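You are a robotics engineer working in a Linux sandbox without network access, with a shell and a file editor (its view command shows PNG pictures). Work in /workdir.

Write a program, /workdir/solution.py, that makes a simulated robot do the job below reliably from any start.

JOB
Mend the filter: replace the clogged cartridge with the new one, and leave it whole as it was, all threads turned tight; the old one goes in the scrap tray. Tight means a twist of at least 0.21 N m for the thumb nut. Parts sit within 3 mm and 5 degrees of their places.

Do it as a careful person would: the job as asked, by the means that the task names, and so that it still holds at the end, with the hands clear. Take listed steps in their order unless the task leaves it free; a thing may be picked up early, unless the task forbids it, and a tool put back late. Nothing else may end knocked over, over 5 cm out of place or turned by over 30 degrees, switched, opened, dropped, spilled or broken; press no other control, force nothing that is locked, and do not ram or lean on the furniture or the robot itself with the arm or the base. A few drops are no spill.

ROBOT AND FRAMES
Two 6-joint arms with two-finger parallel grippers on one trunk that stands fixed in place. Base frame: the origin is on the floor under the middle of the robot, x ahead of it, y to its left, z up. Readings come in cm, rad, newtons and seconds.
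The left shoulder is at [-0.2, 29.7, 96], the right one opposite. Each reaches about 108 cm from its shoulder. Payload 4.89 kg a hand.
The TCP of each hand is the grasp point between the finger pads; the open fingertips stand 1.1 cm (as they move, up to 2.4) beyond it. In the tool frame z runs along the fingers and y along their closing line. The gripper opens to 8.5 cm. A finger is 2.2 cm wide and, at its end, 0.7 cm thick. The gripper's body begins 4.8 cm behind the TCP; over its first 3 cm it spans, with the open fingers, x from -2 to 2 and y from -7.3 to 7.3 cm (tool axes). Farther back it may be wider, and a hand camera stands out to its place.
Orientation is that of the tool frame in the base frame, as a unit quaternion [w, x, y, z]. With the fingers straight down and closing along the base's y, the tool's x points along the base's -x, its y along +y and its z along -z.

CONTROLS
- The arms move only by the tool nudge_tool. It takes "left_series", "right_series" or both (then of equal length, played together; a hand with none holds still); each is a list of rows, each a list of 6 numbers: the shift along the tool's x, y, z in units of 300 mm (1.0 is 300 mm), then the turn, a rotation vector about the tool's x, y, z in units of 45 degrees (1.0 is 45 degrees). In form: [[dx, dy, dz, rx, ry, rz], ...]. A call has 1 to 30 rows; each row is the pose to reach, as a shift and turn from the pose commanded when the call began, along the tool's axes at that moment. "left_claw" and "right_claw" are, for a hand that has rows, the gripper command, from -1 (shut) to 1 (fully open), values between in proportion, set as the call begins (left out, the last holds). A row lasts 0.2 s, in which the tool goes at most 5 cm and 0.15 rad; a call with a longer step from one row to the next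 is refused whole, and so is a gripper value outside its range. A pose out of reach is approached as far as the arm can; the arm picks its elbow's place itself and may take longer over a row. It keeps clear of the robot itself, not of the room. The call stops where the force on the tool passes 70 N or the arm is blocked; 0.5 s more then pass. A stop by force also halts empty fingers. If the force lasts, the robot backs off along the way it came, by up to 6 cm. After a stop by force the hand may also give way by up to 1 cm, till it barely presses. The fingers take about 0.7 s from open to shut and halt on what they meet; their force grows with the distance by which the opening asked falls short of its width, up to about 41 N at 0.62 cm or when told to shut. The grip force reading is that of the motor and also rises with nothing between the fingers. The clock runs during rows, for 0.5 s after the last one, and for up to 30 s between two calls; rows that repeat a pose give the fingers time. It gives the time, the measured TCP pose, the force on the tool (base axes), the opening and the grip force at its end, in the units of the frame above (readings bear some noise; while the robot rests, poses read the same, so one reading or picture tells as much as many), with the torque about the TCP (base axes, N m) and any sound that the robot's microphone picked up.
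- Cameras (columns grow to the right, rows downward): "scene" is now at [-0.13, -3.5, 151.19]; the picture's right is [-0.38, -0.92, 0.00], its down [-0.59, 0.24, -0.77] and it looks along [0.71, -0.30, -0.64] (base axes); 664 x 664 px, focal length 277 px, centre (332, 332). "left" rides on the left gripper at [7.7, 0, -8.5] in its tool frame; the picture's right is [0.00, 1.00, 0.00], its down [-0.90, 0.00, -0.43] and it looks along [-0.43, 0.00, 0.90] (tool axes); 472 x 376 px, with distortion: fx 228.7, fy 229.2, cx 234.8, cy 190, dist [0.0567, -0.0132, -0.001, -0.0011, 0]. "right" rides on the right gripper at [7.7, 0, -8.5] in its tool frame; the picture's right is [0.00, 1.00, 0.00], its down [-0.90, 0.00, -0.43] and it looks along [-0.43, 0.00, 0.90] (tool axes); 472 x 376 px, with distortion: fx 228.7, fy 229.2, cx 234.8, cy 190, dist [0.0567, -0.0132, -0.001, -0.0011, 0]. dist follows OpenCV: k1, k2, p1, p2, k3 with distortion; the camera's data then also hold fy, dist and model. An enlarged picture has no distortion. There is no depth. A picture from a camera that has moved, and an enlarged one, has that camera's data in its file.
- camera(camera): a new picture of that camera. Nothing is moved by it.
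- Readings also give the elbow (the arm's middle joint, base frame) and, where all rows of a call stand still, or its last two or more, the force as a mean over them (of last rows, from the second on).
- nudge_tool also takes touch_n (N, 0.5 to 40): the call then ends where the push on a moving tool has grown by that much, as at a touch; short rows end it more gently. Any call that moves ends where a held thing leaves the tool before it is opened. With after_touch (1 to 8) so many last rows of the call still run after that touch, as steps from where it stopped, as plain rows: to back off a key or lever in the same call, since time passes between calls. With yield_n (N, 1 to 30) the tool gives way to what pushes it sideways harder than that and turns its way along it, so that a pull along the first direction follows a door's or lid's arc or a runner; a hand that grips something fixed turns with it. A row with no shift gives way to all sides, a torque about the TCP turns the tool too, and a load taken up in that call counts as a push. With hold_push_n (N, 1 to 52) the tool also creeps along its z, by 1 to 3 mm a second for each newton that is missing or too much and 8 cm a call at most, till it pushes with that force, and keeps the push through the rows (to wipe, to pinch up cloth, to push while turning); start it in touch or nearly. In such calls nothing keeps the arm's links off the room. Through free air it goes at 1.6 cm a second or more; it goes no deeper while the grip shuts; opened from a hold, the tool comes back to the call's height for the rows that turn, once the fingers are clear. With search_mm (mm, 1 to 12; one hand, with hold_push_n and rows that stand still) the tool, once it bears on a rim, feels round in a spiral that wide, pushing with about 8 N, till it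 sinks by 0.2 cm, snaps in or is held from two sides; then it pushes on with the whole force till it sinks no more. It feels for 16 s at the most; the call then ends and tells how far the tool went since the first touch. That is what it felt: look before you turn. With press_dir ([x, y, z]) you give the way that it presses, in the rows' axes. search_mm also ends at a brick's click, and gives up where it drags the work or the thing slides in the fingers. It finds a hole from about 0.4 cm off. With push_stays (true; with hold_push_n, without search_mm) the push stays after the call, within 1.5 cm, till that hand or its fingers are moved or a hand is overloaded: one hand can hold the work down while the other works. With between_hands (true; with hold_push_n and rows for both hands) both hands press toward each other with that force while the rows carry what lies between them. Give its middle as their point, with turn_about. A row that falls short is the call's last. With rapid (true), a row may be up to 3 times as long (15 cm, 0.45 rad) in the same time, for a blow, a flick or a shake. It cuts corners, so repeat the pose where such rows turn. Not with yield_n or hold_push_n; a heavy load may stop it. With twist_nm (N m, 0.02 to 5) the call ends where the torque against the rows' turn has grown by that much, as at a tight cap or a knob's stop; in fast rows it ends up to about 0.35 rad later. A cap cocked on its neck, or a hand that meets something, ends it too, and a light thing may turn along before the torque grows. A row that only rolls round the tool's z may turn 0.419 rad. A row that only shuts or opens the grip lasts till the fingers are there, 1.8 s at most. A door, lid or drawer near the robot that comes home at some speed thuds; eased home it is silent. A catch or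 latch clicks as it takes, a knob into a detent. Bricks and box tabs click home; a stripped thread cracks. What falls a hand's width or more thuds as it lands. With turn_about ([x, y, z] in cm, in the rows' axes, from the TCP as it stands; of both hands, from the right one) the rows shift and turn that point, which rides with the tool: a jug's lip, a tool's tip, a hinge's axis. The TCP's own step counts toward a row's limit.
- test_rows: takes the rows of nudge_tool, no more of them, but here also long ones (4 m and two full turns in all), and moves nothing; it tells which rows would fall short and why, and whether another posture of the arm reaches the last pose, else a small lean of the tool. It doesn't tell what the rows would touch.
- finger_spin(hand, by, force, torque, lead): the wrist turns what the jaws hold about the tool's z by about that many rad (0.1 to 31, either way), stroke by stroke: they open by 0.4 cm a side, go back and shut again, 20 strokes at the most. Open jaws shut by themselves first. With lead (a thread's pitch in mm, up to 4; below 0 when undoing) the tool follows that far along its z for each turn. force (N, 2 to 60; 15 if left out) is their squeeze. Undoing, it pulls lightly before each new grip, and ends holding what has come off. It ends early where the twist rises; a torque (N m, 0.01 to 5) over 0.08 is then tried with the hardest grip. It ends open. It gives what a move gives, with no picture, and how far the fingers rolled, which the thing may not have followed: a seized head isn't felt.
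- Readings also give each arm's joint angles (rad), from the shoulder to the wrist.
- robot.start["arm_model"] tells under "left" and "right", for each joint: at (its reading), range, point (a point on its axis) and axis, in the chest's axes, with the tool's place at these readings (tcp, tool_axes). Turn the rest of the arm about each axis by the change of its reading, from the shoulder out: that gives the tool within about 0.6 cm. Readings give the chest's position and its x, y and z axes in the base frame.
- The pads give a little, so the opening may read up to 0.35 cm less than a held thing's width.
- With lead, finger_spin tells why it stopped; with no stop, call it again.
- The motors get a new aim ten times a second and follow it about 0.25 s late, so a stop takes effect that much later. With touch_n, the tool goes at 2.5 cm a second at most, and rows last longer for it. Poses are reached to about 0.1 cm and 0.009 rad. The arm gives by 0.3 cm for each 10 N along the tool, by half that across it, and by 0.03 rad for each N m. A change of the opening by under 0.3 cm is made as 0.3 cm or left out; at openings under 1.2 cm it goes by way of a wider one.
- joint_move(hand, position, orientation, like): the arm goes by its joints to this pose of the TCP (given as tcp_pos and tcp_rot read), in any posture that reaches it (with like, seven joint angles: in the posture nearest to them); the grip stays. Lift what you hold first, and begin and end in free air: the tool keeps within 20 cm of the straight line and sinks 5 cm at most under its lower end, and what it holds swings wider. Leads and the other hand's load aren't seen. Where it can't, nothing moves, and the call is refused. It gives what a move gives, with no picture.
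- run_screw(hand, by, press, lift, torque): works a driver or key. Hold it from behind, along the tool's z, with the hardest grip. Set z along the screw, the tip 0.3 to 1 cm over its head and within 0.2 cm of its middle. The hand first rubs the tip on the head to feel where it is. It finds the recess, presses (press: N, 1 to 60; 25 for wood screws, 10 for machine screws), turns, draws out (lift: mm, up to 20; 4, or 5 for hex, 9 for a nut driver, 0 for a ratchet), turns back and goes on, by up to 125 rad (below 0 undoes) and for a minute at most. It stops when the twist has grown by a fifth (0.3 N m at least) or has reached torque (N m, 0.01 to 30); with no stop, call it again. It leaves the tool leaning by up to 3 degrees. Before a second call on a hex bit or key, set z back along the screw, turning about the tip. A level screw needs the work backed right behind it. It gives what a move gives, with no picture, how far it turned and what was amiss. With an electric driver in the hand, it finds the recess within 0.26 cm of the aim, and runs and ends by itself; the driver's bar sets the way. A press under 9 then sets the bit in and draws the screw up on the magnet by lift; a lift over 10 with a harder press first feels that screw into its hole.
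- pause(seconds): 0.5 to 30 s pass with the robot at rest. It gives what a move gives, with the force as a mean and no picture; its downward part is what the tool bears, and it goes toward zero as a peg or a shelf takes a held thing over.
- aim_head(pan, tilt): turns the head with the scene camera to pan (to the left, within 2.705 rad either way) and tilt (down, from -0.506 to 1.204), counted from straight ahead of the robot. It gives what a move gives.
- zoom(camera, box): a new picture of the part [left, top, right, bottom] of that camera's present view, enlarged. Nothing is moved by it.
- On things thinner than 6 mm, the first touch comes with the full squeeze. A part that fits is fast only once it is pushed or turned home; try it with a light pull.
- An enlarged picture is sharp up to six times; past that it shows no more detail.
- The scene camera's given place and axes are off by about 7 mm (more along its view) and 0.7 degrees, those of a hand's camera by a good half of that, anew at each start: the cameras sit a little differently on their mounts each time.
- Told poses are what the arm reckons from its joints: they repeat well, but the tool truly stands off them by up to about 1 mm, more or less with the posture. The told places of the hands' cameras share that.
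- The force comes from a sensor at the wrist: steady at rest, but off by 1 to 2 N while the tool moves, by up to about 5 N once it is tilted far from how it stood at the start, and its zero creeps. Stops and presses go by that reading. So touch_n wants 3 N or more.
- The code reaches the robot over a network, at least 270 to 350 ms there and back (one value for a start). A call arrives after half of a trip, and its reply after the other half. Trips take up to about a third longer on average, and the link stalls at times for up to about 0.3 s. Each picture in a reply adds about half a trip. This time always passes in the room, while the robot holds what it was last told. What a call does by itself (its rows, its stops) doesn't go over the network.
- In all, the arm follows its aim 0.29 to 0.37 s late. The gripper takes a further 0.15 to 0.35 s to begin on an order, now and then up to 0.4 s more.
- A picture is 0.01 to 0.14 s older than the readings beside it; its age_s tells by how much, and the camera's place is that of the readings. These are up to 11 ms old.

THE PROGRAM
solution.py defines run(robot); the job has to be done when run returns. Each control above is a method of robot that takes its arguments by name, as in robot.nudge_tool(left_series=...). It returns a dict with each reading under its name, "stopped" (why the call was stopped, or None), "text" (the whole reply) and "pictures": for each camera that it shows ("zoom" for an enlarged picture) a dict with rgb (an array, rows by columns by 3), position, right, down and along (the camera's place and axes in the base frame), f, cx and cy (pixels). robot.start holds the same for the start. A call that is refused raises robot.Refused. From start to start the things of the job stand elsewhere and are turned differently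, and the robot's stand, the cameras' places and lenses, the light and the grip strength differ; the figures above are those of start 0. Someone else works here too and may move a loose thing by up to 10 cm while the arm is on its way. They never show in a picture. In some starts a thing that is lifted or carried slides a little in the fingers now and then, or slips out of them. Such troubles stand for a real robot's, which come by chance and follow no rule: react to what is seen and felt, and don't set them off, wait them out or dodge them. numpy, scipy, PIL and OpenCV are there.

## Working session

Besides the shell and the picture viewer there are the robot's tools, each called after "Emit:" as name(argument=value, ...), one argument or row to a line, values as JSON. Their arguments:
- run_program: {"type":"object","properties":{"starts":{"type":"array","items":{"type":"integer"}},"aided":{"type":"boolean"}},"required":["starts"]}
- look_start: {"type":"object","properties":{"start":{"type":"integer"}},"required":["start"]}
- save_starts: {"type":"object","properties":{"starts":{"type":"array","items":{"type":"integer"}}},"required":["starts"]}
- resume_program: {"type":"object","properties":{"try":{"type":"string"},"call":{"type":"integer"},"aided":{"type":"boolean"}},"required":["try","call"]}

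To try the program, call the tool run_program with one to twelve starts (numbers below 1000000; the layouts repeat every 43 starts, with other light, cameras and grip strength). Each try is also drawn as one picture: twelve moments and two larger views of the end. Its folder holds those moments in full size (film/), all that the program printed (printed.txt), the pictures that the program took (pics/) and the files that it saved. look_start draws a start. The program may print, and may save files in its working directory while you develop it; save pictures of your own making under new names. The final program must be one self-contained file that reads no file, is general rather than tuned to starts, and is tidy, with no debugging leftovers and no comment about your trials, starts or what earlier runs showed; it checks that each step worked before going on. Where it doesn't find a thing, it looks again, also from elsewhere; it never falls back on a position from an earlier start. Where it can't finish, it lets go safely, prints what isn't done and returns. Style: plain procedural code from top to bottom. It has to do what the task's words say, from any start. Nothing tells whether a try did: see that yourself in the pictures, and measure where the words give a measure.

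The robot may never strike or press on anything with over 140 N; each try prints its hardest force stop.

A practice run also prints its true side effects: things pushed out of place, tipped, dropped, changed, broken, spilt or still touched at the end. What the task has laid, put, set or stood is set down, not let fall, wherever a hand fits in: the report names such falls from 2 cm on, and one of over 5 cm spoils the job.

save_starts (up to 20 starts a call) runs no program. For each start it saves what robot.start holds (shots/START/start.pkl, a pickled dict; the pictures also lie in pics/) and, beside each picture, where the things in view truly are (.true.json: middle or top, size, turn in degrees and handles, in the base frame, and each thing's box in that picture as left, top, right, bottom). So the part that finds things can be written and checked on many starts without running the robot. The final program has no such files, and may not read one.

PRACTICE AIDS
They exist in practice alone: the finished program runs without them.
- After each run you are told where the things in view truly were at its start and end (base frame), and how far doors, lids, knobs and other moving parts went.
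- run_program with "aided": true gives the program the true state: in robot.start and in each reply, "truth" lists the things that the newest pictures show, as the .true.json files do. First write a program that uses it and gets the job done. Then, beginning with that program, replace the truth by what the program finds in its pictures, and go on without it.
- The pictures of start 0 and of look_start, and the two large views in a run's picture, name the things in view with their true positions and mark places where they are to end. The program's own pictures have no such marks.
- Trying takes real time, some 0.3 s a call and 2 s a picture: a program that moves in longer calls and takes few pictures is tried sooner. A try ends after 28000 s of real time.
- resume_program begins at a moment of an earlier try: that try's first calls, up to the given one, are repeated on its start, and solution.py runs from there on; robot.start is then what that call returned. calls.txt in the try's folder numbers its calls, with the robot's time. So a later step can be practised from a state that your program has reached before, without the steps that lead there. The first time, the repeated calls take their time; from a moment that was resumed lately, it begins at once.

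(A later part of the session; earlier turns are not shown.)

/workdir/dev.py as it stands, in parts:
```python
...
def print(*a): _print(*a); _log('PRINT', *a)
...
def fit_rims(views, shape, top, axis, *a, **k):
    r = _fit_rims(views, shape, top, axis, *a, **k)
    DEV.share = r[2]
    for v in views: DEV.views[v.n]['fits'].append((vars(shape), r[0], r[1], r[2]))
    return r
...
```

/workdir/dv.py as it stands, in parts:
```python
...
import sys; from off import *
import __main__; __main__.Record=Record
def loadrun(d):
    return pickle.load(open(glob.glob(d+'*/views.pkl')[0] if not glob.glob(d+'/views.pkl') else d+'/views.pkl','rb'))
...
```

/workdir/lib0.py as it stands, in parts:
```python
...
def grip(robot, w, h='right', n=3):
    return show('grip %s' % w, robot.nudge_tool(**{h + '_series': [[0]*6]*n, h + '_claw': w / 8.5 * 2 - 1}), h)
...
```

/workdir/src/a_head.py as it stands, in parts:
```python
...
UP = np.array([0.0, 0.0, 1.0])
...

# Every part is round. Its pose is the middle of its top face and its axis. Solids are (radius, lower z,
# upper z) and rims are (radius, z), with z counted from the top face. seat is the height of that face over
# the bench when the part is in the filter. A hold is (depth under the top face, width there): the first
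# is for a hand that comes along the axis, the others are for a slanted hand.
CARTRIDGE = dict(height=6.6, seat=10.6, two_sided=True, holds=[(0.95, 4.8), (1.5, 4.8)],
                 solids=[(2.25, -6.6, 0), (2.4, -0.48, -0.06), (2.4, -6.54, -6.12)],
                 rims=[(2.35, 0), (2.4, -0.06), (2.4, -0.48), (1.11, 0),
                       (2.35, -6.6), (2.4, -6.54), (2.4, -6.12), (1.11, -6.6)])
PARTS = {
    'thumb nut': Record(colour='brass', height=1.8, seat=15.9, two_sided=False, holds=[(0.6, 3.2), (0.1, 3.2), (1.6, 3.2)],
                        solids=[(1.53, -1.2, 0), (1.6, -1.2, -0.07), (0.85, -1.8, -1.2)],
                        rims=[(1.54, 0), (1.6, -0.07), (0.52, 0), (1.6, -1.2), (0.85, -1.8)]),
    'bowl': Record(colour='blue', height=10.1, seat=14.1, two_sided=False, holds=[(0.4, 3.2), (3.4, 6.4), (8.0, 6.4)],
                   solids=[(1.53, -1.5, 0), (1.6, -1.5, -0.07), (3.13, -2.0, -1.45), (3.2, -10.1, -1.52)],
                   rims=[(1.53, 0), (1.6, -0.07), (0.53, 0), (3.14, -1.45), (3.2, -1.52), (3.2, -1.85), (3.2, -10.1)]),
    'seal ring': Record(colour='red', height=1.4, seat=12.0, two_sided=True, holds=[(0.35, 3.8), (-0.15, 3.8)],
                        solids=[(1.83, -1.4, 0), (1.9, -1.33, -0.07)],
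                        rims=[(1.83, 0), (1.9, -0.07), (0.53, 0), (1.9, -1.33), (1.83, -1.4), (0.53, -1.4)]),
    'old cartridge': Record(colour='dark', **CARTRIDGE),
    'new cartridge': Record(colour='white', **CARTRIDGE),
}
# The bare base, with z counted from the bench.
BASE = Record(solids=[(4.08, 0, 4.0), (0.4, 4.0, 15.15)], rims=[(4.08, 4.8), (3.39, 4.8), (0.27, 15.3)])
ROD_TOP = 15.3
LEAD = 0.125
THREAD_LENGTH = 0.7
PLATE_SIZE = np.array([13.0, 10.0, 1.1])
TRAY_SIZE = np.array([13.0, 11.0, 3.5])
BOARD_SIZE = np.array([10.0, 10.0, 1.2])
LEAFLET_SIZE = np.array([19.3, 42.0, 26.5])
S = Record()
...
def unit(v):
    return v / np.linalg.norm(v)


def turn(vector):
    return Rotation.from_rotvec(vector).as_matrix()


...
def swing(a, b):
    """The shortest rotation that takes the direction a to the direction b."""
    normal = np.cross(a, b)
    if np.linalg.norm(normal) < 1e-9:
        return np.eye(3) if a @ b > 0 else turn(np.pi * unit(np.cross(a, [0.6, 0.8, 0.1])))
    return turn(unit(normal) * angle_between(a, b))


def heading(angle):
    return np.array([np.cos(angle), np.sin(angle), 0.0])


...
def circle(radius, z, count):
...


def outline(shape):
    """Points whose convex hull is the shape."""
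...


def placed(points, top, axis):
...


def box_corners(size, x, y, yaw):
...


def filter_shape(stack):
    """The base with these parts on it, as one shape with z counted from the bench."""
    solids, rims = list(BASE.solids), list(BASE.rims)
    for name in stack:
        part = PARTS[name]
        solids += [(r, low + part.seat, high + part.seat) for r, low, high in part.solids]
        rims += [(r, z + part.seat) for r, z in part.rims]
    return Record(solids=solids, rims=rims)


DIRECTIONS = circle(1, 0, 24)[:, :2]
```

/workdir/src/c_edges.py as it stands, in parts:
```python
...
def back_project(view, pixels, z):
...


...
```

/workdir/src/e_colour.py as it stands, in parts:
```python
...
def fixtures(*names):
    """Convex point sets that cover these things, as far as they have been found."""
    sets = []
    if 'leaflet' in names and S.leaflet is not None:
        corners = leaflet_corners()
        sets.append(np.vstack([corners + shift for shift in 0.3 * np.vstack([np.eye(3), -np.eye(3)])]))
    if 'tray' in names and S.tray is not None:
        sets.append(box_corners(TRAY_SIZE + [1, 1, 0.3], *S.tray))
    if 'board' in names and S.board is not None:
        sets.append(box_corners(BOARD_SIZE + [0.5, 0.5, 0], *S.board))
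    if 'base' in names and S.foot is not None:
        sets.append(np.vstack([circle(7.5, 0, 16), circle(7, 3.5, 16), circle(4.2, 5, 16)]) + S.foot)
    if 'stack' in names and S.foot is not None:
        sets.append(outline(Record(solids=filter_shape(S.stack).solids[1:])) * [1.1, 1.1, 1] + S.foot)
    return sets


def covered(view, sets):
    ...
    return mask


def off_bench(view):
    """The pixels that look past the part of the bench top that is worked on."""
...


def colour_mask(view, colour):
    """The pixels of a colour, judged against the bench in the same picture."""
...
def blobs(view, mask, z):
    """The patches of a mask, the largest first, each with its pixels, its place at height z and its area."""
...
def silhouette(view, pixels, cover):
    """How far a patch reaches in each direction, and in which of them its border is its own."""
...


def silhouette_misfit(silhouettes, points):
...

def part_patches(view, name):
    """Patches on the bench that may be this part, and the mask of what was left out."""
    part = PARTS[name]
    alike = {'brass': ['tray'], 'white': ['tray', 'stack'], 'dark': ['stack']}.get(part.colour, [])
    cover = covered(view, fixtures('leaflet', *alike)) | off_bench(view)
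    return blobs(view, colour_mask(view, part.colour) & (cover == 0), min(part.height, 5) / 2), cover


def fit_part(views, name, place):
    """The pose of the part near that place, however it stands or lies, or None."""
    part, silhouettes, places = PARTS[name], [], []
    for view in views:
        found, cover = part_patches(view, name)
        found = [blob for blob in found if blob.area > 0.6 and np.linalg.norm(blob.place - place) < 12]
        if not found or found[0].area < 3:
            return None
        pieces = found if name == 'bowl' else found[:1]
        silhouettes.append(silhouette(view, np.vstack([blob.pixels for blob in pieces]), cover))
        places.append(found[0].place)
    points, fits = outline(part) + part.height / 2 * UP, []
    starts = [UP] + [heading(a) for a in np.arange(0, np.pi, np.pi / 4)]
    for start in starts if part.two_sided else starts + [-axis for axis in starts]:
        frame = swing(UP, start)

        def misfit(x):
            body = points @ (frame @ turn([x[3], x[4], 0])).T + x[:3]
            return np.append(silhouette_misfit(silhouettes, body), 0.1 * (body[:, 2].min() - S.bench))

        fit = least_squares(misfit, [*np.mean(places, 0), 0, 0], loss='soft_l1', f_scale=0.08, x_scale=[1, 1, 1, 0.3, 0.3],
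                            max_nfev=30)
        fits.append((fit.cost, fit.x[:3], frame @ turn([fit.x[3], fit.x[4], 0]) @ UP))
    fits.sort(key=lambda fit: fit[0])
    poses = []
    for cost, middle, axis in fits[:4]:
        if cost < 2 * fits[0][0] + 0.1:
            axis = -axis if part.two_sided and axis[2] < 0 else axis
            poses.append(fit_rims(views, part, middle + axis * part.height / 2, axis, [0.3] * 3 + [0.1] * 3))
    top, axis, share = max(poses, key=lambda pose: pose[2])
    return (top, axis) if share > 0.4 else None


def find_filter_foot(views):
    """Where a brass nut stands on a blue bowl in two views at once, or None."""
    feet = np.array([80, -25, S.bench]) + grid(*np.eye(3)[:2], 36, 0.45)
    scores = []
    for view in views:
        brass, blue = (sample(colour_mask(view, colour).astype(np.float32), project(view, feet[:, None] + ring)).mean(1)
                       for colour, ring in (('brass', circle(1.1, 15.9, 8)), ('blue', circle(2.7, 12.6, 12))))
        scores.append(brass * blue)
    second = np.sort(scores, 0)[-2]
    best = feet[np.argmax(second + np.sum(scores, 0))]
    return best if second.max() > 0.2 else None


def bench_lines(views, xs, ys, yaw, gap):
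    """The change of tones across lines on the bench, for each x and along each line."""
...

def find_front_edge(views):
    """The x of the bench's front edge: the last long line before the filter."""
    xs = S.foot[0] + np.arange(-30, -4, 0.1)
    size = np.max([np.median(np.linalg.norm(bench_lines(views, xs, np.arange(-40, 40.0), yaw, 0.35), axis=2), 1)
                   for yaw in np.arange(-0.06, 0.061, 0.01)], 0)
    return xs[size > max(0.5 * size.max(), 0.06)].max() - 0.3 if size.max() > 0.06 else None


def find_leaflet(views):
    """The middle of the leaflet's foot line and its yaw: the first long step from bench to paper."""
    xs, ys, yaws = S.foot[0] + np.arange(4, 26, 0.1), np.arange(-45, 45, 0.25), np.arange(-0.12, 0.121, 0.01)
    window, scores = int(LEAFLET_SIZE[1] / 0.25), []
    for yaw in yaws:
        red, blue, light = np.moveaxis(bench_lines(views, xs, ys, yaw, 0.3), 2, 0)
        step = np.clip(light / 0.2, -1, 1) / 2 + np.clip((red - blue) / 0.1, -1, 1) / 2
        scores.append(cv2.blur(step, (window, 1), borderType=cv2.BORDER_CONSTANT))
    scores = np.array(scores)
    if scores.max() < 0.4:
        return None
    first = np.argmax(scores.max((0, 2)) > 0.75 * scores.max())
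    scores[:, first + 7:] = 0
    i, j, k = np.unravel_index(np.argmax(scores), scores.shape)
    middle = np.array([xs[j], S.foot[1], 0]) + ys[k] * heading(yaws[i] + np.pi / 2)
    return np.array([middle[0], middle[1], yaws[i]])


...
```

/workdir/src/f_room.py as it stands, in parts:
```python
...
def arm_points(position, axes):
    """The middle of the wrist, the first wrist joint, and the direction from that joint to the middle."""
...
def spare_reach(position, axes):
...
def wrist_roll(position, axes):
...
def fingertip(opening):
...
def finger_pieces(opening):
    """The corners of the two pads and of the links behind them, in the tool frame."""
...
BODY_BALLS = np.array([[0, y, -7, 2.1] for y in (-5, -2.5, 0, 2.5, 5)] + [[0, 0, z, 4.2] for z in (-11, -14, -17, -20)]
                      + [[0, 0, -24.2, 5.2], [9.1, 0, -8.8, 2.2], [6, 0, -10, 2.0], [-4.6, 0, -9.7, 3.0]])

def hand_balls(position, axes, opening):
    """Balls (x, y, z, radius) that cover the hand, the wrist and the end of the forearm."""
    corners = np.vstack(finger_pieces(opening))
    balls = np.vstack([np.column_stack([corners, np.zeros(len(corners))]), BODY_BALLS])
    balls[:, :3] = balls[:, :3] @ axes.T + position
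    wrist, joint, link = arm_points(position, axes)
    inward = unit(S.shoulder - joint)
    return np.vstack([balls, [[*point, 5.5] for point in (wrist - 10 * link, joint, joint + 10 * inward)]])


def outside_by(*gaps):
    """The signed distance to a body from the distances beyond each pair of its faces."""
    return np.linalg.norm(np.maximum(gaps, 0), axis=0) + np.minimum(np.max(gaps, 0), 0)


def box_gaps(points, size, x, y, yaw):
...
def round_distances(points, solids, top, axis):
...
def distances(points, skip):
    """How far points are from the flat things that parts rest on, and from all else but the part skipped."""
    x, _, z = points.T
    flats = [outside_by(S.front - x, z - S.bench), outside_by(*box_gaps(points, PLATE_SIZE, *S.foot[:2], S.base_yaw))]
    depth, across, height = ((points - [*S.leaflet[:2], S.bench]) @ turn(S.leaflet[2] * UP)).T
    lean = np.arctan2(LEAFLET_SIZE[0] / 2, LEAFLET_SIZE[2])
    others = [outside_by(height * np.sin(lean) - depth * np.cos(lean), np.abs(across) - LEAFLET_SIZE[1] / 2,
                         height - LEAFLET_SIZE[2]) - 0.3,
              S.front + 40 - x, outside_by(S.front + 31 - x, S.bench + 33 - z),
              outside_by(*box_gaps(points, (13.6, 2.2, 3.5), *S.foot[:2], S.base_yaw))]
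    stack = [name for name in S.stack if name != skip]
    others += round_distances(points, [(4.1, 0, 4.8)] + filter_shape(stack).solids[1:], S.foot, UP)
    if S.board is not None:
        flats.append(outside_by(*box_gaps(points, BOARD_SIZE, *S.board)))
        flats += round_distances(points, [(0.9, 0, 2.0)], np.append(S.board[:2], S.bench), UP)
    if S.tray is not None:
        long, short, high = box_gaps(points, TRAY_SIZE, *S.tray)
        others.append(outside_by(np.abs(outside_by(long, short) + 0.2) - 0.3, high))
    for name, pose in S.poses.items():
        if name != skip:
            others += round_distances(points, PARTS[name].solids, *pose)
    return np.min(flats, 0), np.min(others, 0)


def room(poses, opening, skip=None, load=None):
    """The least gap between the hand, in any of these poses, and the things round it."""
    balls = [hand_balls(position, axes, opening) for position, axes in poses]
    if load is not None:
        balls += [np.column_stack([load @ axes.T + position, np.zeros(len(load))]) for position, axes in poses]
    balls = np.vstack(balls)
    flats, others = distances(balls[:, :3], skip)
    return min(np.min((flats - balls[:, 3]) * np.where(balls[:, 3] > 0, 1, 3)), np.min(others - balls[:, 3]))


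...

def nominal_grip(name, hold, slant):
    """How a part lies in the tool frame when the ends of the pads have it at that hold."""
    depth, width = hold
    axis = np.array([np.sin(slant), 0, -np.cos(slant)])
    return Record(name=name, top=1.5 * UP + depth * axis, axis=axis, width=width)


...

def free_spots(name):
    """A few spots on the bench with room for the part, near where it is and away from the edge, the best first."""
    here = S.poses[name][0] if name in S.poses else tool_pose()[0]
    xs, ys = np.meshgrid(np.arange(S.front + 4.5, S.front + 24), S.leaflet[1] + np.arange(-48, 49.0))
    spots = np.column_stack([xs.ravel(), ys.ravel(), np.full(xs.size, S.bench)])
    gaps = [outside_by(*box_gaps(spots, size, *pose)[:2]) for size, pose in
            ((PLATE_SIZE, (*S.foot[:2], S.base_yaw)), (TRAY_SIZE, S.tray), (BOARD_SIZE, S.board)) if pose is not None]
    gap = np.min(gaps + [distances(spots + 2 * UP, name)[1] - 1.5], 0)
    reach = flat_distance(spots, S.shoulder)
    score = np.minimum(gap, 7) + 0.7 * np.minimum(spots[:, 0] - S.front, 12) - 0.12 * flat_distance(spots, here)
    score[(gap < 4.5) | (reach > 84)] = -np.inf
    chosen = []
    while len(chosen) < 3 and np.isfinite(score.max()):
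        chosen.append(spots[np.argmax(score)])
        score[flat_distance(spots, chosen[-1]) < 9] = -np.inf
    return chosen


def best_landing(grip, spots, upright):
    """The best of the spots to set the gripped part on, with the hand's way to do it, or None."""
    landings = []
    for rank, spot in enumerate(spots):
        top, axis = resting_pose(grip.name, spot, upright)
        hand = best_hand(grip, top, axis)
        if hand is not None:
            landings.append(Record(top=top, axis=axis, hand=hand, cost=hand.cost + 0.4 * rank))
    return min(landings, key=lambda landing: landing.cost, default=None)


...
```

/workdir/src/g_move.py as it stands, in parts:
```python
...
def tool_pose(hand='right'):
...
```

View /workdir/v/a.png

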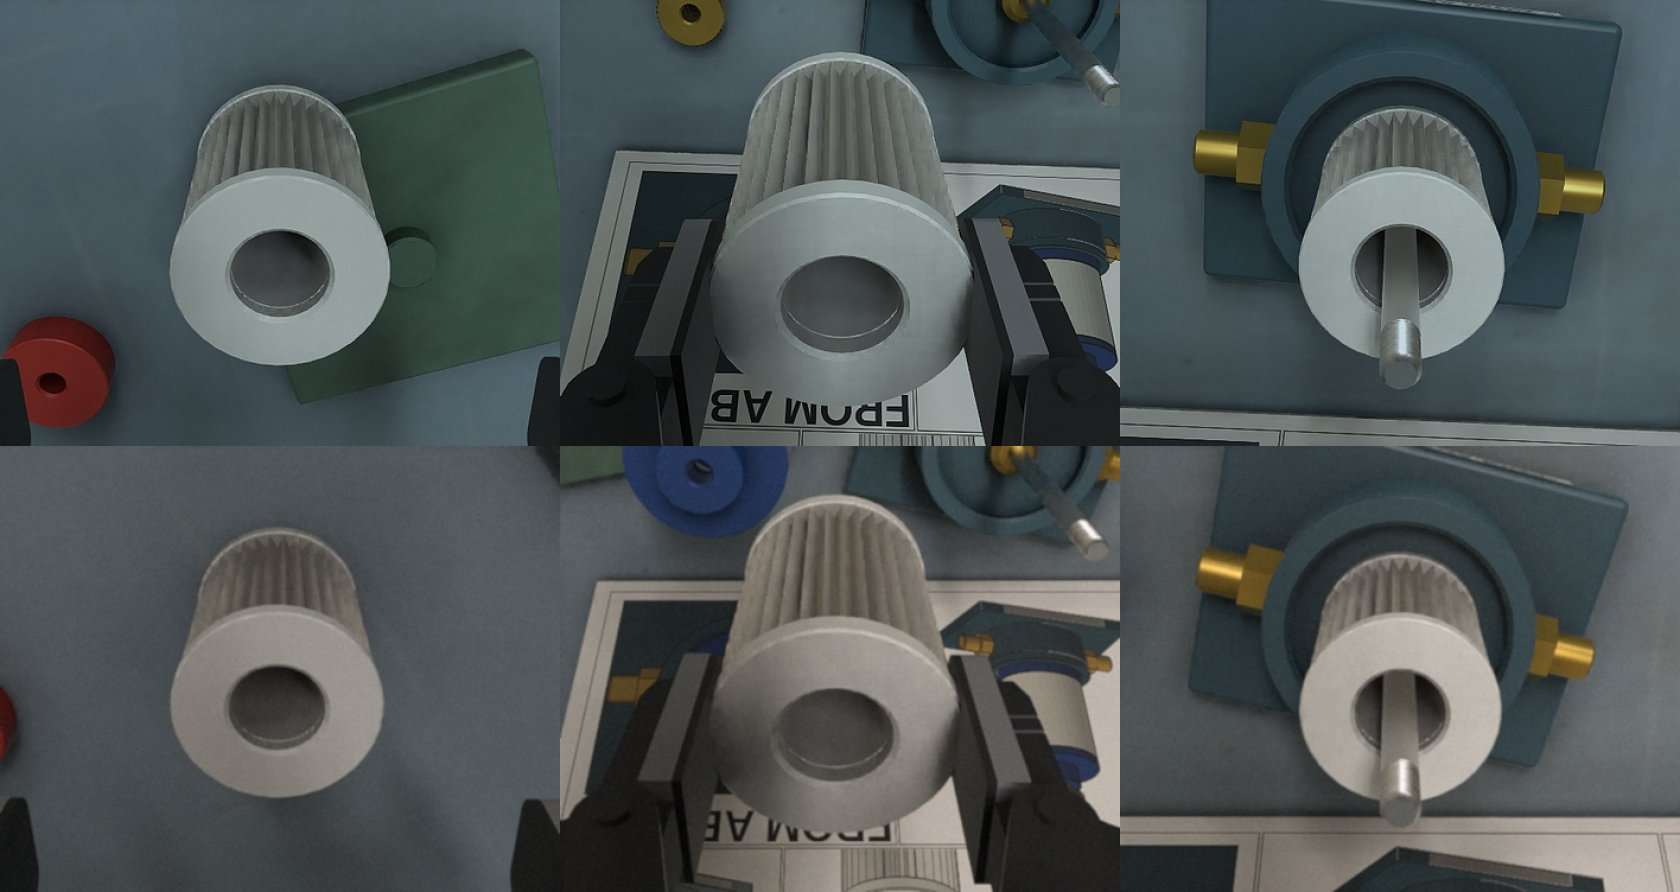

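```bash
cd /workdir && cp -r src src_v1 && python - <<'E'
def sub(p,a,b,n=1):
    s=open(p).read(); assert s.count(a)>=1,(p,a); open(p,'w').write(s.replace(a,b))
def cut(p,a,b,new):
    s=open(p).read(); i=s.index(a); j=s.index(b,i) if b else len(s); open(p,'w').write(s[:i]+new+s[j:])
p='src/a_head.py'
cut(p,"# Every part is round.","# The bare base",'''# Every part is round. Its pose is the middle of its top face and its axis. Solids are (radius, lower z,
# upper z) and rims are (radius, z), with z counted from the top face. seat is the height of that face over
# the bench when the part is in the filter. A hold is (depth under the top face, width there); the first
# is the one for a hand that comes straight down on the part.
CARTRIDGE = dict(height=6.6, seat=10.6, two_sided=True, holds=[(depth, 4.8) for depth in (0.8, 1.5, 3.3, 5.1, 5.8)],
                 solids=[(2.25, -6.6, 0), (2.4, -0.48, -0.06), (2.4, -6.54, -6.12)],
                 rims=[(2.35, 0), (2.4, -0.06), (2.4, -0.48), (1.11, 0),
                       (2.35, -6.6), (2.4, -6.54), (2.4, -6.12), (1.11, -6.6)])
PARTS = {
    'thumb nut': Record(colour='brass', height=1.8, seat=15.9, two_sided=False,
                        holds=[(depth, 3.2) for depth in (0.6, 0.1, 1.1, 1.6)],
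                        solids=[(1.53, -1.2, 0), (1.6, -1.2, -0.07), (0.85, -1.8, -1.2)],
                        rims=[(1.54, 0), (1.6, -0.07), (0.52, 0), (1.6, -1.2), (0.85, -1.8), (0.5, -1.8)]),
    'bowl': Record(colour='blue', height=10.1, seat=14.1, two_sided=False,
                   holds=[(0.4, 3.2), (-0.1, 3.2), (3.0, 6.4), (5.8, 6.4), (8.5, 6.4)],
                   solids=[(1.53, -1.5, 0), (1.6, -1.5, -0.07), (3.13, -2.0, -1.45), (3.2, -10.1, -1.52)],
                   rims=[(1.53, 0), (1.6, -0.07), (0.53, 0), (3.14, -1.45), (3.2, -1.52), (3.2, -1.85), (3.2, -10.1)]),
    'seal ring': Record(colour='red', height=1.4, seat=12.0, two_sided=True,
                        holds=[(depth, 3.8) for depth in (0.3, -0.2, 0.7, 1.1, 1.6)],
                        solids=[(1.83, -1.4, 0), (1.9, -1.33, -0.07)],
                        rims=[(1.83, 0), (1.9, -0.07), (0.53, 0), (1.9, -1.33), (1.83, -1.4), (0.53, -1.4)]),
    'old cartridge': Record(colour='dark', **CARTRIDGE),
    'new cartridge': Record(colour='white', **CARTRIDGE),
}
''')
sub(p,"PLATE_SIZE = np.array([13.0, 10.0, 1.1])\n","PLATE_SIZE = np.array([13.0, 10.0, 1.1])\nFITTINGS_SIZE = np.array([13.6, 2.2, 3.5])\n")
cut(p,"def filter_shape(stack):","DIRECTIONS =",'''def seat_height(name):
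    return PARTS[name].seat + (S.nut_rise if name == 'thumb nut' else 0)


def filter_shape(stack):
    """The base with these parts on it, as one shape with z counted from the bench."""
    solids, rims = list(BASE.solids), list(BASE.rims)
    for name in stack:
        part, seat = PARTS[name], seat_height(name)
        solids += [(r, low + seat, high + seat) for r, low, high in part.solids]
        rims += [(r, z + seat) for r, z in part.rims]
    return Record(solids=solids, rims=rims)


def pose_of(name):
    return (S.foot + seat_height(name) * UP, UP) if name in S.stack else S.poses[name]


def lowest_point(name, top, axis):
    return placed(outline(PARTS[name]), top, axis)[:, 2].min()


def right_way_up(name, top, axis):
    """The same pose, told from the upper end if the part's two ends are alike."""
    part = PARTS[name]
    return (top - part.height * axis, -axis) if part.two_sided and axis[2] < 0 else (top, axis)


''')

p='src/e_colour.py'
sub(p,"""    if 'stack' in names and S.foot""","""    if 'fittings' in names and S.foot is not None:
        sets.append(box_corners(FITTINGS_SIZE * [1, 1, 0.6], *S.foot[:2], S.base_yaw) + 1.4 * UP)
    if 'stack' in names and S.foot""")
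cut(p,"def part_patches(view, name):","def find_filter_foot",'''def part_patches(view, name):
    """Patches that may be this part, and the mask of what was left out."""
    part = PARTS[name]
    alike = {'brass': ['tray', 'fittings'], 'white': ['tray', 'stack'], 'dark': ['stack']}.get(part.colour, [])
    cover = covered(view, fixtures('leaflet', *alike)) | off_bench(view)
    return blobs(view, colour_mask(view, part.colour) & (cover == 0), min(part.height, 5) / 2), cover


def crossing(views, pixels):
    """The point nearest to the rays through these pixels."""
    rays = [unit(back_project(view, pixel, S.bench) - view.eye) for view, pixel in zip(views, pixels)]
    across = [np.eye(3) - np.outer(ray, ray) for ray in rays]
    return np.linalg.solve(sum(across), sum(matrix @ view.eye for matrix, view in zip(across, views)))


def fit_part(views, name):
    """The pose of the part in these close views, however it stands or lies, or None."""
    part, silhouettes, middles = PARTS[name], [], []
    for view in views:
        found, cover = part_patches(view, name)
        if not found or found[0].area < 2:
            return None
        pixels = np.vstack([blob.pixels for blob in (found if name == 'bowl' else found[:1]) if blob.area > 0.6])
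        silhouettes.append(silhouette(view, pixels, cover))
        middles.append((pixels.min(0) + pixels.max(0)) / 2)
    points, fits = outline(part) + part.height / 2 * UP, []
    starts = [UP] + [heading(a) for a in np.arange(0, np.pi, np.pi / 4)]
    for start in starts if part.two_sided else starts + [-axis for axis in starts]:
        frame = swing(UP, start)

        def misfit(x, stiffness):
            body = points @ (frame @ turn([x[3], x[4], 0])).T + x[:3]
            lowest, rise = body[:, 2].min() - S.bench, (frame @ turn([x[3], x[4], 0]) @ UP - start)
            held = stiffness * (rise[:2] if start[2] else rise[2:])
            return np.concatenate([silhouette_misfit(silhouettes, body), [0.05 * lowest + 2 * min(lowest, 0)], held])

        x = np.append(crossing(views, middles), [0, 0])
        for stiffness in (20, 0):
            fit = least_squares(misfit, x, loss='soft_l1', f_scale=0.08, x_scale=[1, 1, 1, 0.3, 0.3], max_nfev=20,
                                args=[stiffness])
            x = fit.x
            fits.append((fit.cost, x[:3], frame @ turn([x[3], x[4], 0]) @ UP))
    fits.sort(key=lambda fit: fit[0])
    poses = [fit_rims(views, part, middle + axis * part.height / 2, axis, [0.3] * 3 + [0.1] * 3)
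             for cost, middle, axis in fits[:10] if cost < 3 * fits[0][0] + 0.2]
    poses = [pose for pose in poses if pose[2] > 0.42 and -0.3 < lowest_point(name, *pose[:2]) - S.bench < ROD_TOP + 1]
    return right_way_up(name, *max(poses, key=lambda pose: pose[2])[:2]) if poses else None


''')
cut(p,"def find_front_edge(views):","def find_leaflet",'''def find_front_edge(views):
    """The x of the bench's front edge: the first long line on the way from the filter to the robot."""
    xs = S.foot[0] - np.arange(4, 26, 0.1)
    size = np.max([np.median(np.linalg.norm(bench_lines(views, xs, np.arange(-40, 40.0), yaw, 0.35), axis=2), 1)
                   for yaw in np.arange(-0.06, 0.061, 0.01)], 0)
    lines = xs[size > max(4 * np.median(size), 0.08)]
    return lines[0] - 0.4 if len(lines) else None


''')

p='src/f_room.py'
sub(p,"box_gaps(points, (13.6, 2.2, 3.5), *S.foot[:2], S.base_yaw)","box_gaps(points, FITTINGS_SIZE, *S.foot[:2], S.base_yaw)")
sub(p,"""    x, _, z = points.T
    flats = [outside_by(S.front - x, z - S.bench), outside_by""","""    x, _, z = points.T
    flats = [z - S.bench, outside_by""")
cut(p,"def hand_balls(","def outside_by",'''def gripper_balls(opening):
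    """Balls (x, y, z, radius) that cover the hand, in the tool frame."""
    corners = np.vstack(finger_pieces(opening))
    return np.vstack([np.column_stack([corners, np.zeros(len(corners))]), BODY_BALLS])


def arm_balls(position, axes, balls):
    """These balls of the hand at that pose, and those that cover the wrist and the end of the forearm."""
    wrist, joint, link = arm_points(position, axes)
    arm = [[*point, 5.5] for point in (wrist - 10 * link, joint, joint + 10 * unit(S.shoulder - joint))]
    return np.vstack([np.column_stack([balls[:, :3] @ axes.T + position, balls[:, 3]]), arm])


''')
sub(p,"""    balls = [hand_balls(position, axes, opening) for position, axes in poses]
    if load is not None:
        balls += [np.column_stack([load @ axes.T + position, np.zeros(len(load))]) for position, axes in poses]
    balls = np.vstack(balls)
""","""    balls = gripper_balls(opening)
    if load is not None:
        balls = np.vstack([balls, np.column_stack([load, np.zeros(len(load))])])
    balls = np.vstack([arm_balls(position, axes, balls) for position, axes in poses])
""")
cut(p,"def nominal_grip(","def free_spots",'''def side_grip(name, hold, slant):
    """How a part lies in the tool frame when the ends of the pads have it round its side at that hold."""
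    depth, width = hold
    axis = np.array([np.sin(slant), 0, -np.cos(slant)])
    return Record(name=name, top=(fingertip(width) - 0.85) * UP + depth * axis, axis=axis, width=width)


def straight_grip(name):
    return side_grip(name, PARTS[name].holds[0], 0)


def is_sound(grip):
    """Whether the pads have enough of the part, and no other piece of the hand meets it."""
    part, balls, tip = PARTS[grip.name], gripper_balls(grip.width + 0.1), fingertip(grip.width)
    line = grip.top - np.arange(0.05, part.height, 0.1)[:, None] * grip.axis
    wide = np.min(round_distances(line + [0, grip.width / 2, 0], part.solids, grip.top, grip.axis), 0) < 0.2
    between = (np.abs(line[:, 0]) < 1.1) & (line[:, 2] < tip) & (line[:, 2] > tip - 3.8)
    gaps = np.min(round_distances(balls[:, :3], part.solids, grip.top, grip.axis), 0) - balls[:, 3]
    return np.sum(wide & between) >= 8 and gaps.min() > 0


def all_grips(name):
    """The sound grips round the part's side, at any slant, and those on its two faces."""
    part = PARTS[name]
    grips = [side_grip(name, hold, slant) for hold in part.holds for slant in np.radians(np.arange(-165, 181, 15))]
    grips = [grip for grip in grips if is_sound(grip)]
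    for axis in np.array([[0, 1.0, 0], [0, -1.0, 0]]) if part.height < 7 else ():
        top = (fingertip(part.height) - 0.85) * UP + part.height / 2 * axis
        grips.append(Record(name=name, top=top, axis=axis, width=part.height))
    return grips


def hand_pose(grip, top, axis, spin=0.0):
    """The hand's pose that puts the gripped part there. With no spin the jaws close level, along y if they can."""
    level = np.cross(axis, UP) if abs(axis[2]) < 0.9 else np.cross(axis, heading(0))
    jaws = np.cross(grip.axis, np.cross([0, 1, 0] if abs(grip.axis[1]) < 0.7 else [1, 0, 0], grip.axis))
    frames = [np.column_stack([np.cross(unit(y), z), unit(y), z]) for y, z in ((level, axis), (jaws, grip.axis))]
    axes = turn(spin * axis) @ frames[0] @ frames[1].T
    return top - axes @ grip.top, axes


SPINS = np.arange(-np.pi, np.pi, np.pi / 12)


def best_hand(grip, top, axis, limit=np.inf):
    """The best way for the hand to hold the part there, at a cost under the limit: its spin and opening, or None."""
    best, spun = None, Rotation.from_rotvec(SPINS[:, None] * axis).as_matrix() @ hand_pose(grip, top, axis)[1]
    leans = np.arccos(np.clip(-spun[:, 2, 2], -1, 1))
    for k in np.argsort(leans):
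        position, axes = top - spun[k] @ grip.top, spun[k]
        if leans[k] > 1.2 or 0.5 * leans[k] > limit:
            break
        roll, reach = abs(wrist_roll(position, axes)), min(spare_reach(position + z * UP, axes) for z in (-0.5, 4))
        sideways = abs(axes[:, 2] @ unit(np.cross(UP, position - S.shoulder)))
        ease = 0.2 * roll + 0.5 * leans[k] + 0.2 * max(0, 3 - reach) + S.variety * S.random.random()
        if roll > 2.9 or reach < 0.6 or sideways > 0.8 or ease > limit:
            continue
        poses = [(position, axes), (position - 4 * axes[:, 2], axes)]
        shut = room(poses[:1], grip.width, grip.name)
        for play in (2.2, 1.1) if shut > 0.25 else ():
            opening = min(grip.width + play, 8.5)
            gap = min(shut, room(poses, opening, grip.name))
            cost = ease + 0.5 * (2.2 - play) + 1.5 * max(0, 1.6 - gap)
            if gap > 0.25 and cost < limit:
                best, limit = Record(grip=grip, spin=SPINS[k], opening=opening, cost=cost), cost
    return best


''')
cut(p,"def best_landing(",None,'''def landings_on(name, spots, cost):
    """The poses in which the part can rest on these spots. The farther from upright, the more they cost."""
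    part, landings = PARTS[name], []
    for rank, spot in enumerate(spots):
        toward = np.arctan2(*(S.shoulder - spot)[1::-1])
        axes = [(UP, 0)] + [(heading(toward + off), 6 + abs(off)) for off in np.radians([0, 45, -45, 90, -90])]
        axes += [(-axis, extra) for axis, extra in axes] if part.two_sided else [(-UP, 14)]
        for axis, extra in axes:
            top = spot + axis * part.height / 2
            top = top + (spot[2] - lowest_point(name, top, axis)) * UP
            landings.append(Record(top=top, axis=axis, cost=cost + extra + 0.4 * rank))
    return landings


def best_landing(grip, landings, limit=np.inf):
    """The best of the landings for a part in that grip, with the hand's way to do it, or None."""
    best = None
    for landing in sorted(landings, key=lambda landing: landing.cost):
        hand = best_hand(grip, landing.top, landing.axis, limit - landing.cost) if landing.cost < limit else None
        if hand is not None:
            limit = landing.cost + hand.cost
            best = Record(top=landing.top, axis=landing.axis, hand=hand, cost=limit)
    return best


def plan_transfer(name, landings):
    """The way to take the part that gets it best to one of the landings, or None."""
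    pose, best, limit = pose_of(name), None, np.inf
    straight = best_hand(straight_grip(name), *pose)
    if straight is not None and best_landing(straight.grip, landings, 3) is not None:
        return straight
    hands = [hand for hand in (best_hand(grip, *pose) for grip in all_grips(name)) if hand is not None]
    for hand in sorted(hands, key=lambda hand: hand.cost):
        landing = best_landing(hand.grip, landings, limit - hand.cost)
        if landing is not None:
            best, limit = hand, hand.cost + landing.cost
    return best


''')
sub(p,"    here = S.poses[name][0] if name in S.poses else tool_pose()[0]\n","    here = tool_pose()[0] if S.held else pose_of(name)[0]\n")
E
cat > t5.py <<'E'
# offline coverage of the regrasp planner
import sys,time; from dv import *
rng=np.random.default_rng(int(sys.argv[2]) if len(sys.argv)>2 else 0)
def setup(s):
    V=loadrun('runs/023_start%d'%s)
    for k,x in V[-1]['state'].items(): setattr(S,k,x)
    S.front=S.leaflet[0]-22.6; S.held=None; S.poses={}; S.variety=0; S.random=np.random.default_rng(0); S.nut_rise=0
ORDER=['old cartridge','seal ring','bowl','thumb nut']
def drop(name):
    part=PARTS[name]
    while 1:
        k=rng.random()
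        axis=heading(rng.uniform(0,7)) if k<(.3 if part.height<3 else .9) else UP*rng.choice([1,-1] if name!='bowl' else [1])
        c=S.foot+[rng.uniform(-12,12),rng.uniform(-16,16),0]
        top=c+axis*part.height/2; top=top+(S.bench-lowest_point(name,top,axis))*UP
        pts=placed(np.vstack([outline(part)]+[circle(r,(l+h)/2,24) for r,l,h in part.solids]),top,axis)
        if distances(pts+.02*UP,name)[0].min()<0:
            for dz in (1.1,1.2):
                if distances(pts+(dz+.02)*UP,name)[0].min()>=0 and distances((c+(dz+.02)*UP)[None],name)[0][0]<.1: pts=pts+dz*UP; top=top+dz*UP; break
            else: continue
        if distances(pts,name)[1].min()<-.25 or c[0]<S.front+1: continue
        return right_way_up(name,top,axis)
if __name__=='__main__':
  for name in sys.argv[1].split(','):
    res=[]; t0=time.time()
    for it in range(int(sys.argv[3])):
        s=rng.choice([1,2,3,4,5,6,7,8,9,10,13,42]); setup(s)
        S.stack=ORDER[:ORDER.index(name)] if name in ORDER else []
        S.poses[name]=p0=drop(name); seq=[]
        for n in range(5):
            top,axis=S.poses[name]
            if axis[2]>.9 and best_hand(straight_grip(name),top,axis): break
            L=landings_on(name,free_spots(name),0); h=plan_transfer(name,L)
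            if h is None: n=9; break
            l=best_landing(h.grip,L); S.poses[name]=right_way_up(name,l.top,l.axis); seq.append((round(np.degrees(np.arctan2(h.grip.axis[0],-h.grip.axis[2]))) if abs(h.grip.axis[1])<.5 else 'E',round(float(h.cost),1),round(float(l.cost),1)))
        res.append(n)
        if n>=3: print(name,s,'rel',p0[0]-S.foot,p0[1],'leaf %.1f'%(S.leaflet[0]-S.foot[0]),n,seq)
    print(name,np.bincount(res),'%.1fs each'%((time.time()-t0)/len(res)),len(all_grips(name)))
E
(python t5.py "thumb nut,seal ring" 0 40 > v/o1.txt 2>&1 &  python t5.py "new cartridge,bowl" 0 30 > v/o2.txt 2>&1; wait); cat v/o1.txt v/o2.txt
```

```text
thumb nut 13 rel [  7.58 -15.91   0.  ] [-0. -0. -1.] leaf 10.1 4 [(150, 1.3, 15.3), (150, 1.3, 15.3), (150, 1.3, 15.3), (150, 1.3, 15.3), (150, 1.3, 15.3)]
thumb nut 42 rel [  5.51 -10.38   0.  ] [-0. -0. -1.] leaf 11.7 4 [(180, 1.3, 15.3), (150, 1.3, 15.3), (150, 1.3, 15.3), (150, 1.3, 15.3), (150, 1.3, 15.3)]
thumb nut 1 rel [4.68 5.4  2.69] [0.64 0.76 0.  ] leaf 10.9 9 []
thumb nut 1 rel [-2.6  12.49  0.  ] [-0. -0. -1.] leaf 10.9 4 [(150, 1.3, 15.3), (150, 1.3, 15.3), (150, 1.3, 15.3), (150, 1.3, 15.3), (150, 1.3, 15.3)]
thumb nut 7 rel [ 3.1  13.67  0.  ] [-0. -0. -1.] leaf 12.2 4 [(150, 1.3, 15.3), (150, 1.3, 15.3), (150, 1.3, 15.3), (150, 1.3, 15.3), (150, 1.3, 15.3)]
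thumb nut 2 rel [-9.24  7.33  0.  ] [-0. -0. -1.] leaf 8.6 4 [(150, 1.3, 15.3), (150, 1.3, 15.3), (150, 1.3, 15.3), (150, 1.3, 15.3), (150, 1.3, 15.3)]
thumb nut 42 rel [ 10.97 -11.24   0.  ] [-0. -0. -1.] leaf 11.7 4 [(150, 1.8, 15.3), (150, 1.3, 15.3), (150, 1.3, 15.3), (150, 1.3, 15.3), (150, 1.3, 15.3)]
thumb nut 7 rel [ 7.74 -0.64  0.  ] [-0. -0. -1.] leaf 12.2 9 []
thumb nut 1 rel [ 6.62 -6.12  0.  ] [-0. -0. -1.] leaf 10.9 9 []
thumb nut 10 rel [ 8.66 -8.09  0.  ] [-0. -0. -1.] leaf 11.0 4 [(-135, 2.9, 16.0), (150, 1.3, 15.3), (150, 1.3, 15.3), (150, 1.3, 15.3), (150, 1.3, 15.3)]
thumb nut 7 rel [ -4.33 -10.     0.  ] [-0. -0. -1.] leaf 12.2 4 [(150, 1.3, 15.3), (150, 1.3, 15.3), (150, 1.3, 15.3), (150, 1.3, 15.3), (150, 1.3, 15.3)]
thumb nut 7 rel [ 8.13 -0.56  1.59] [-0.93  0.37  0.  ] leaf 12.2 9 []
thumb nut 9 rel [9.65 4.72 1.6 ] [0.88 0.47 0.  ] leaf 10.8 9 []
thumb nut 1 rel [7.52 3.29 0.  ] [-0. -0. -1.] leaf 10.9 9 []
thumb nut 10 rel [-10.43  10.72   0.  ] [-0. -0. -1.] leaf 11.0 4 [(150, 1.3, 15.3), (150, 1.3, 15.3), (150, 1.3, 15.3), (150, 1.3, 15.3), (150, 1.3, 15.3)]
thumb nut [ 7 11  7  0  9  0  0  0  0  6] 1.6s each 95
seal ring 7 rel [9.52 2.67 1.4 ] [0. 0. 1.] leaf 12.2 9 []
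seal ring 10 rel [ 5.43 -1.67  1.89] [-0.92  0.39  0.  ] leaf 11.0 9 []
seal ring 42 rel [ 9.63 -5.06  1.4 ] [0. 0. 1.] leaf 11.7 9 []
seal ring 6 rel [3.8  6.62 1.9 ] [ 0.5  -0.86  0.  ] leaf 12.5 4 [('E', 0.2, 6.3), (90, 0.0, 6.0), (90, 0.0, 6.0), (90, 0.0, 6.0), (90, 0.0, 6.0)]
seal ring 42 rel [9.32 4.21 1.4 ] [0. 0. 1.] leaf 11.7 9 []
seal ring 13 rel [6.75 2.74 1.9 ] [-0.26 -0.97  0.  ] leaf 10.1 9 []
seal ring 3 rel [3.3  5.62 2.5 ] [0. 0. 1.] leaf 8.2 9 []
seal ring [19 12  2  0  1  0  0  0  0  6] 0.6s each 116
new cartridge [ 6 24] 0.5s each 122
bowl [ 3 22  5] 0.6s each 73
```

```bash
cd /workdir && sed -i 's/np.radians(np.arange(-165, 181, 15))/np.radians(np.arange(-170, 181, 10))/' src/f_room.py && cat > t6.py <<'E'
from t5 import *
name=sys.argv[1]
for s in (6,7,2):
    setup(s); S.stack=ORDER[:ORDER.index(name)] if name in ORDER else []
    S.poses[name]=(S.foot+[0,-12,2],UP)
    for spot in free_spots(name)[:2]:
        toward=np.arctan2(*(S.shoulder-spot)[1::-1]); row=[]
        for off in range(-135,181,45):
            axis=heading(toward+np.radians(off)); top=spot+axis*PARTS[name].height/2; top=top+(S.bench-lowest_point(name,top,axis))*UP
            L=[Record(top=top,axis=axis,cost=0)]
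            c=[]
            if not PARTS[name].two_sided:
                S.poses[name]=(spot.copy(),-UP); h=plan_transfer(name,L); c.append('%.1f'%(h.cost+best_landing(h.grip,L).cost) if h else '---')
            S.poses[name]=(top,axis); L=[l for l in landings_on(name,[spot],0) if l.cost<1]; h=plan_transfer(name,L); c.append('%.1f'%(h.cost+best_landing(h.grip,L).cost) if h else '---')
            row.append('%d:'%off+'/'.join(c))
        print(s,spot[:2],'leaf%.0f'%(S.leaflet[0]-spot[0]),' '.join(row))
E
(python t6.py "thumb nut" > v/o1.txt 2>&1 &  python t6.py "seal ring" > v/o2.txt 2>&1; wait); cat v/o1.txt v/o2.txt
```

```text
6 [ 74.15 -28.55] leaf10 -135:3.9/4.3 -90:3.7/--- -45:4.3/3.4 0:---/3.3 45:4.6/3.5 90:---/3.3 135:3.8/3.8 180:3.7/---
6 [ 75.15 -37.55] leaf9 -135:4.0/--- -90:3.8/3.5 -45:3.7/3.3 0:---/3.2 45:---/3.5 90:4.0/3.3 135:3.8/3.2 180:3.7/---
7 [ 88.57 -31.43] leaf10 -135:4.0/--- -90:3.8/--- -45:---/3.5 0:---/3.4 45:---/3.5 90:---/3.4 135:3.9/--- 180:3.8/---
7 [ 88.57 -40.43] leaf10 -135:4.0/--- -90:3.9/3.6 -45:---/3.4 0:---/3.3 45:---/3.5 90:4.1/3.5 135:3.9/--- 180:3.8/---
2 [ 83.49 -43.34] leaf9 -135:3.9/--- -90:3.8/--- -45:---/--- 0:---/3.3 45:---/3.5 90:---/3.3 135:---/--- 180:3.7/---
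2 [ 84.49 -65.34] leaf8 -135:4.0/--- -90:3.8/3.4 -45:---/3.6 0:---/3.3 45:---/3.5 90:3.9/3.3 135:4.1/--- 180:3.8/---
6 [ 74.15 -28.55] leaf10 -135:2.6 -90:2.4 -45:2.5 0:2.4 45:2.6 90:2.4 135:2.5 180:2.4
6 [ 75.15 -37.55] leaf9 -135:3.1 -90:2.4 -45:2.3 0:2.3 45:3.1 90:2.4 135:2.3 180:2.3
7 [ 88.57 -31.43] leaf10 -135:2.6 -90:2.5 -45:2.6 0:2.5 45:2.6 90:2.5 135:2.6 180:2.5
7 [ 88.57 -40.43] leaf10 -135:2.6 -90:3.1 -45:2.6 0:2.5 45:2.6 90:3.1 135:2.6 180:2.5
2 [ 83.49 -43.34] leaf9 -135:2.6 -90:3.4 -45:--- 0:2.4 45:2.6 90:3.4 135:--- 180:2.4
2 [ 84.49 -65.34] leaf8 -135:2.6 -90:2.4 -45:3.0 0:2.5 45:2.6 90:2.4 135:3.0 180:2.5
```

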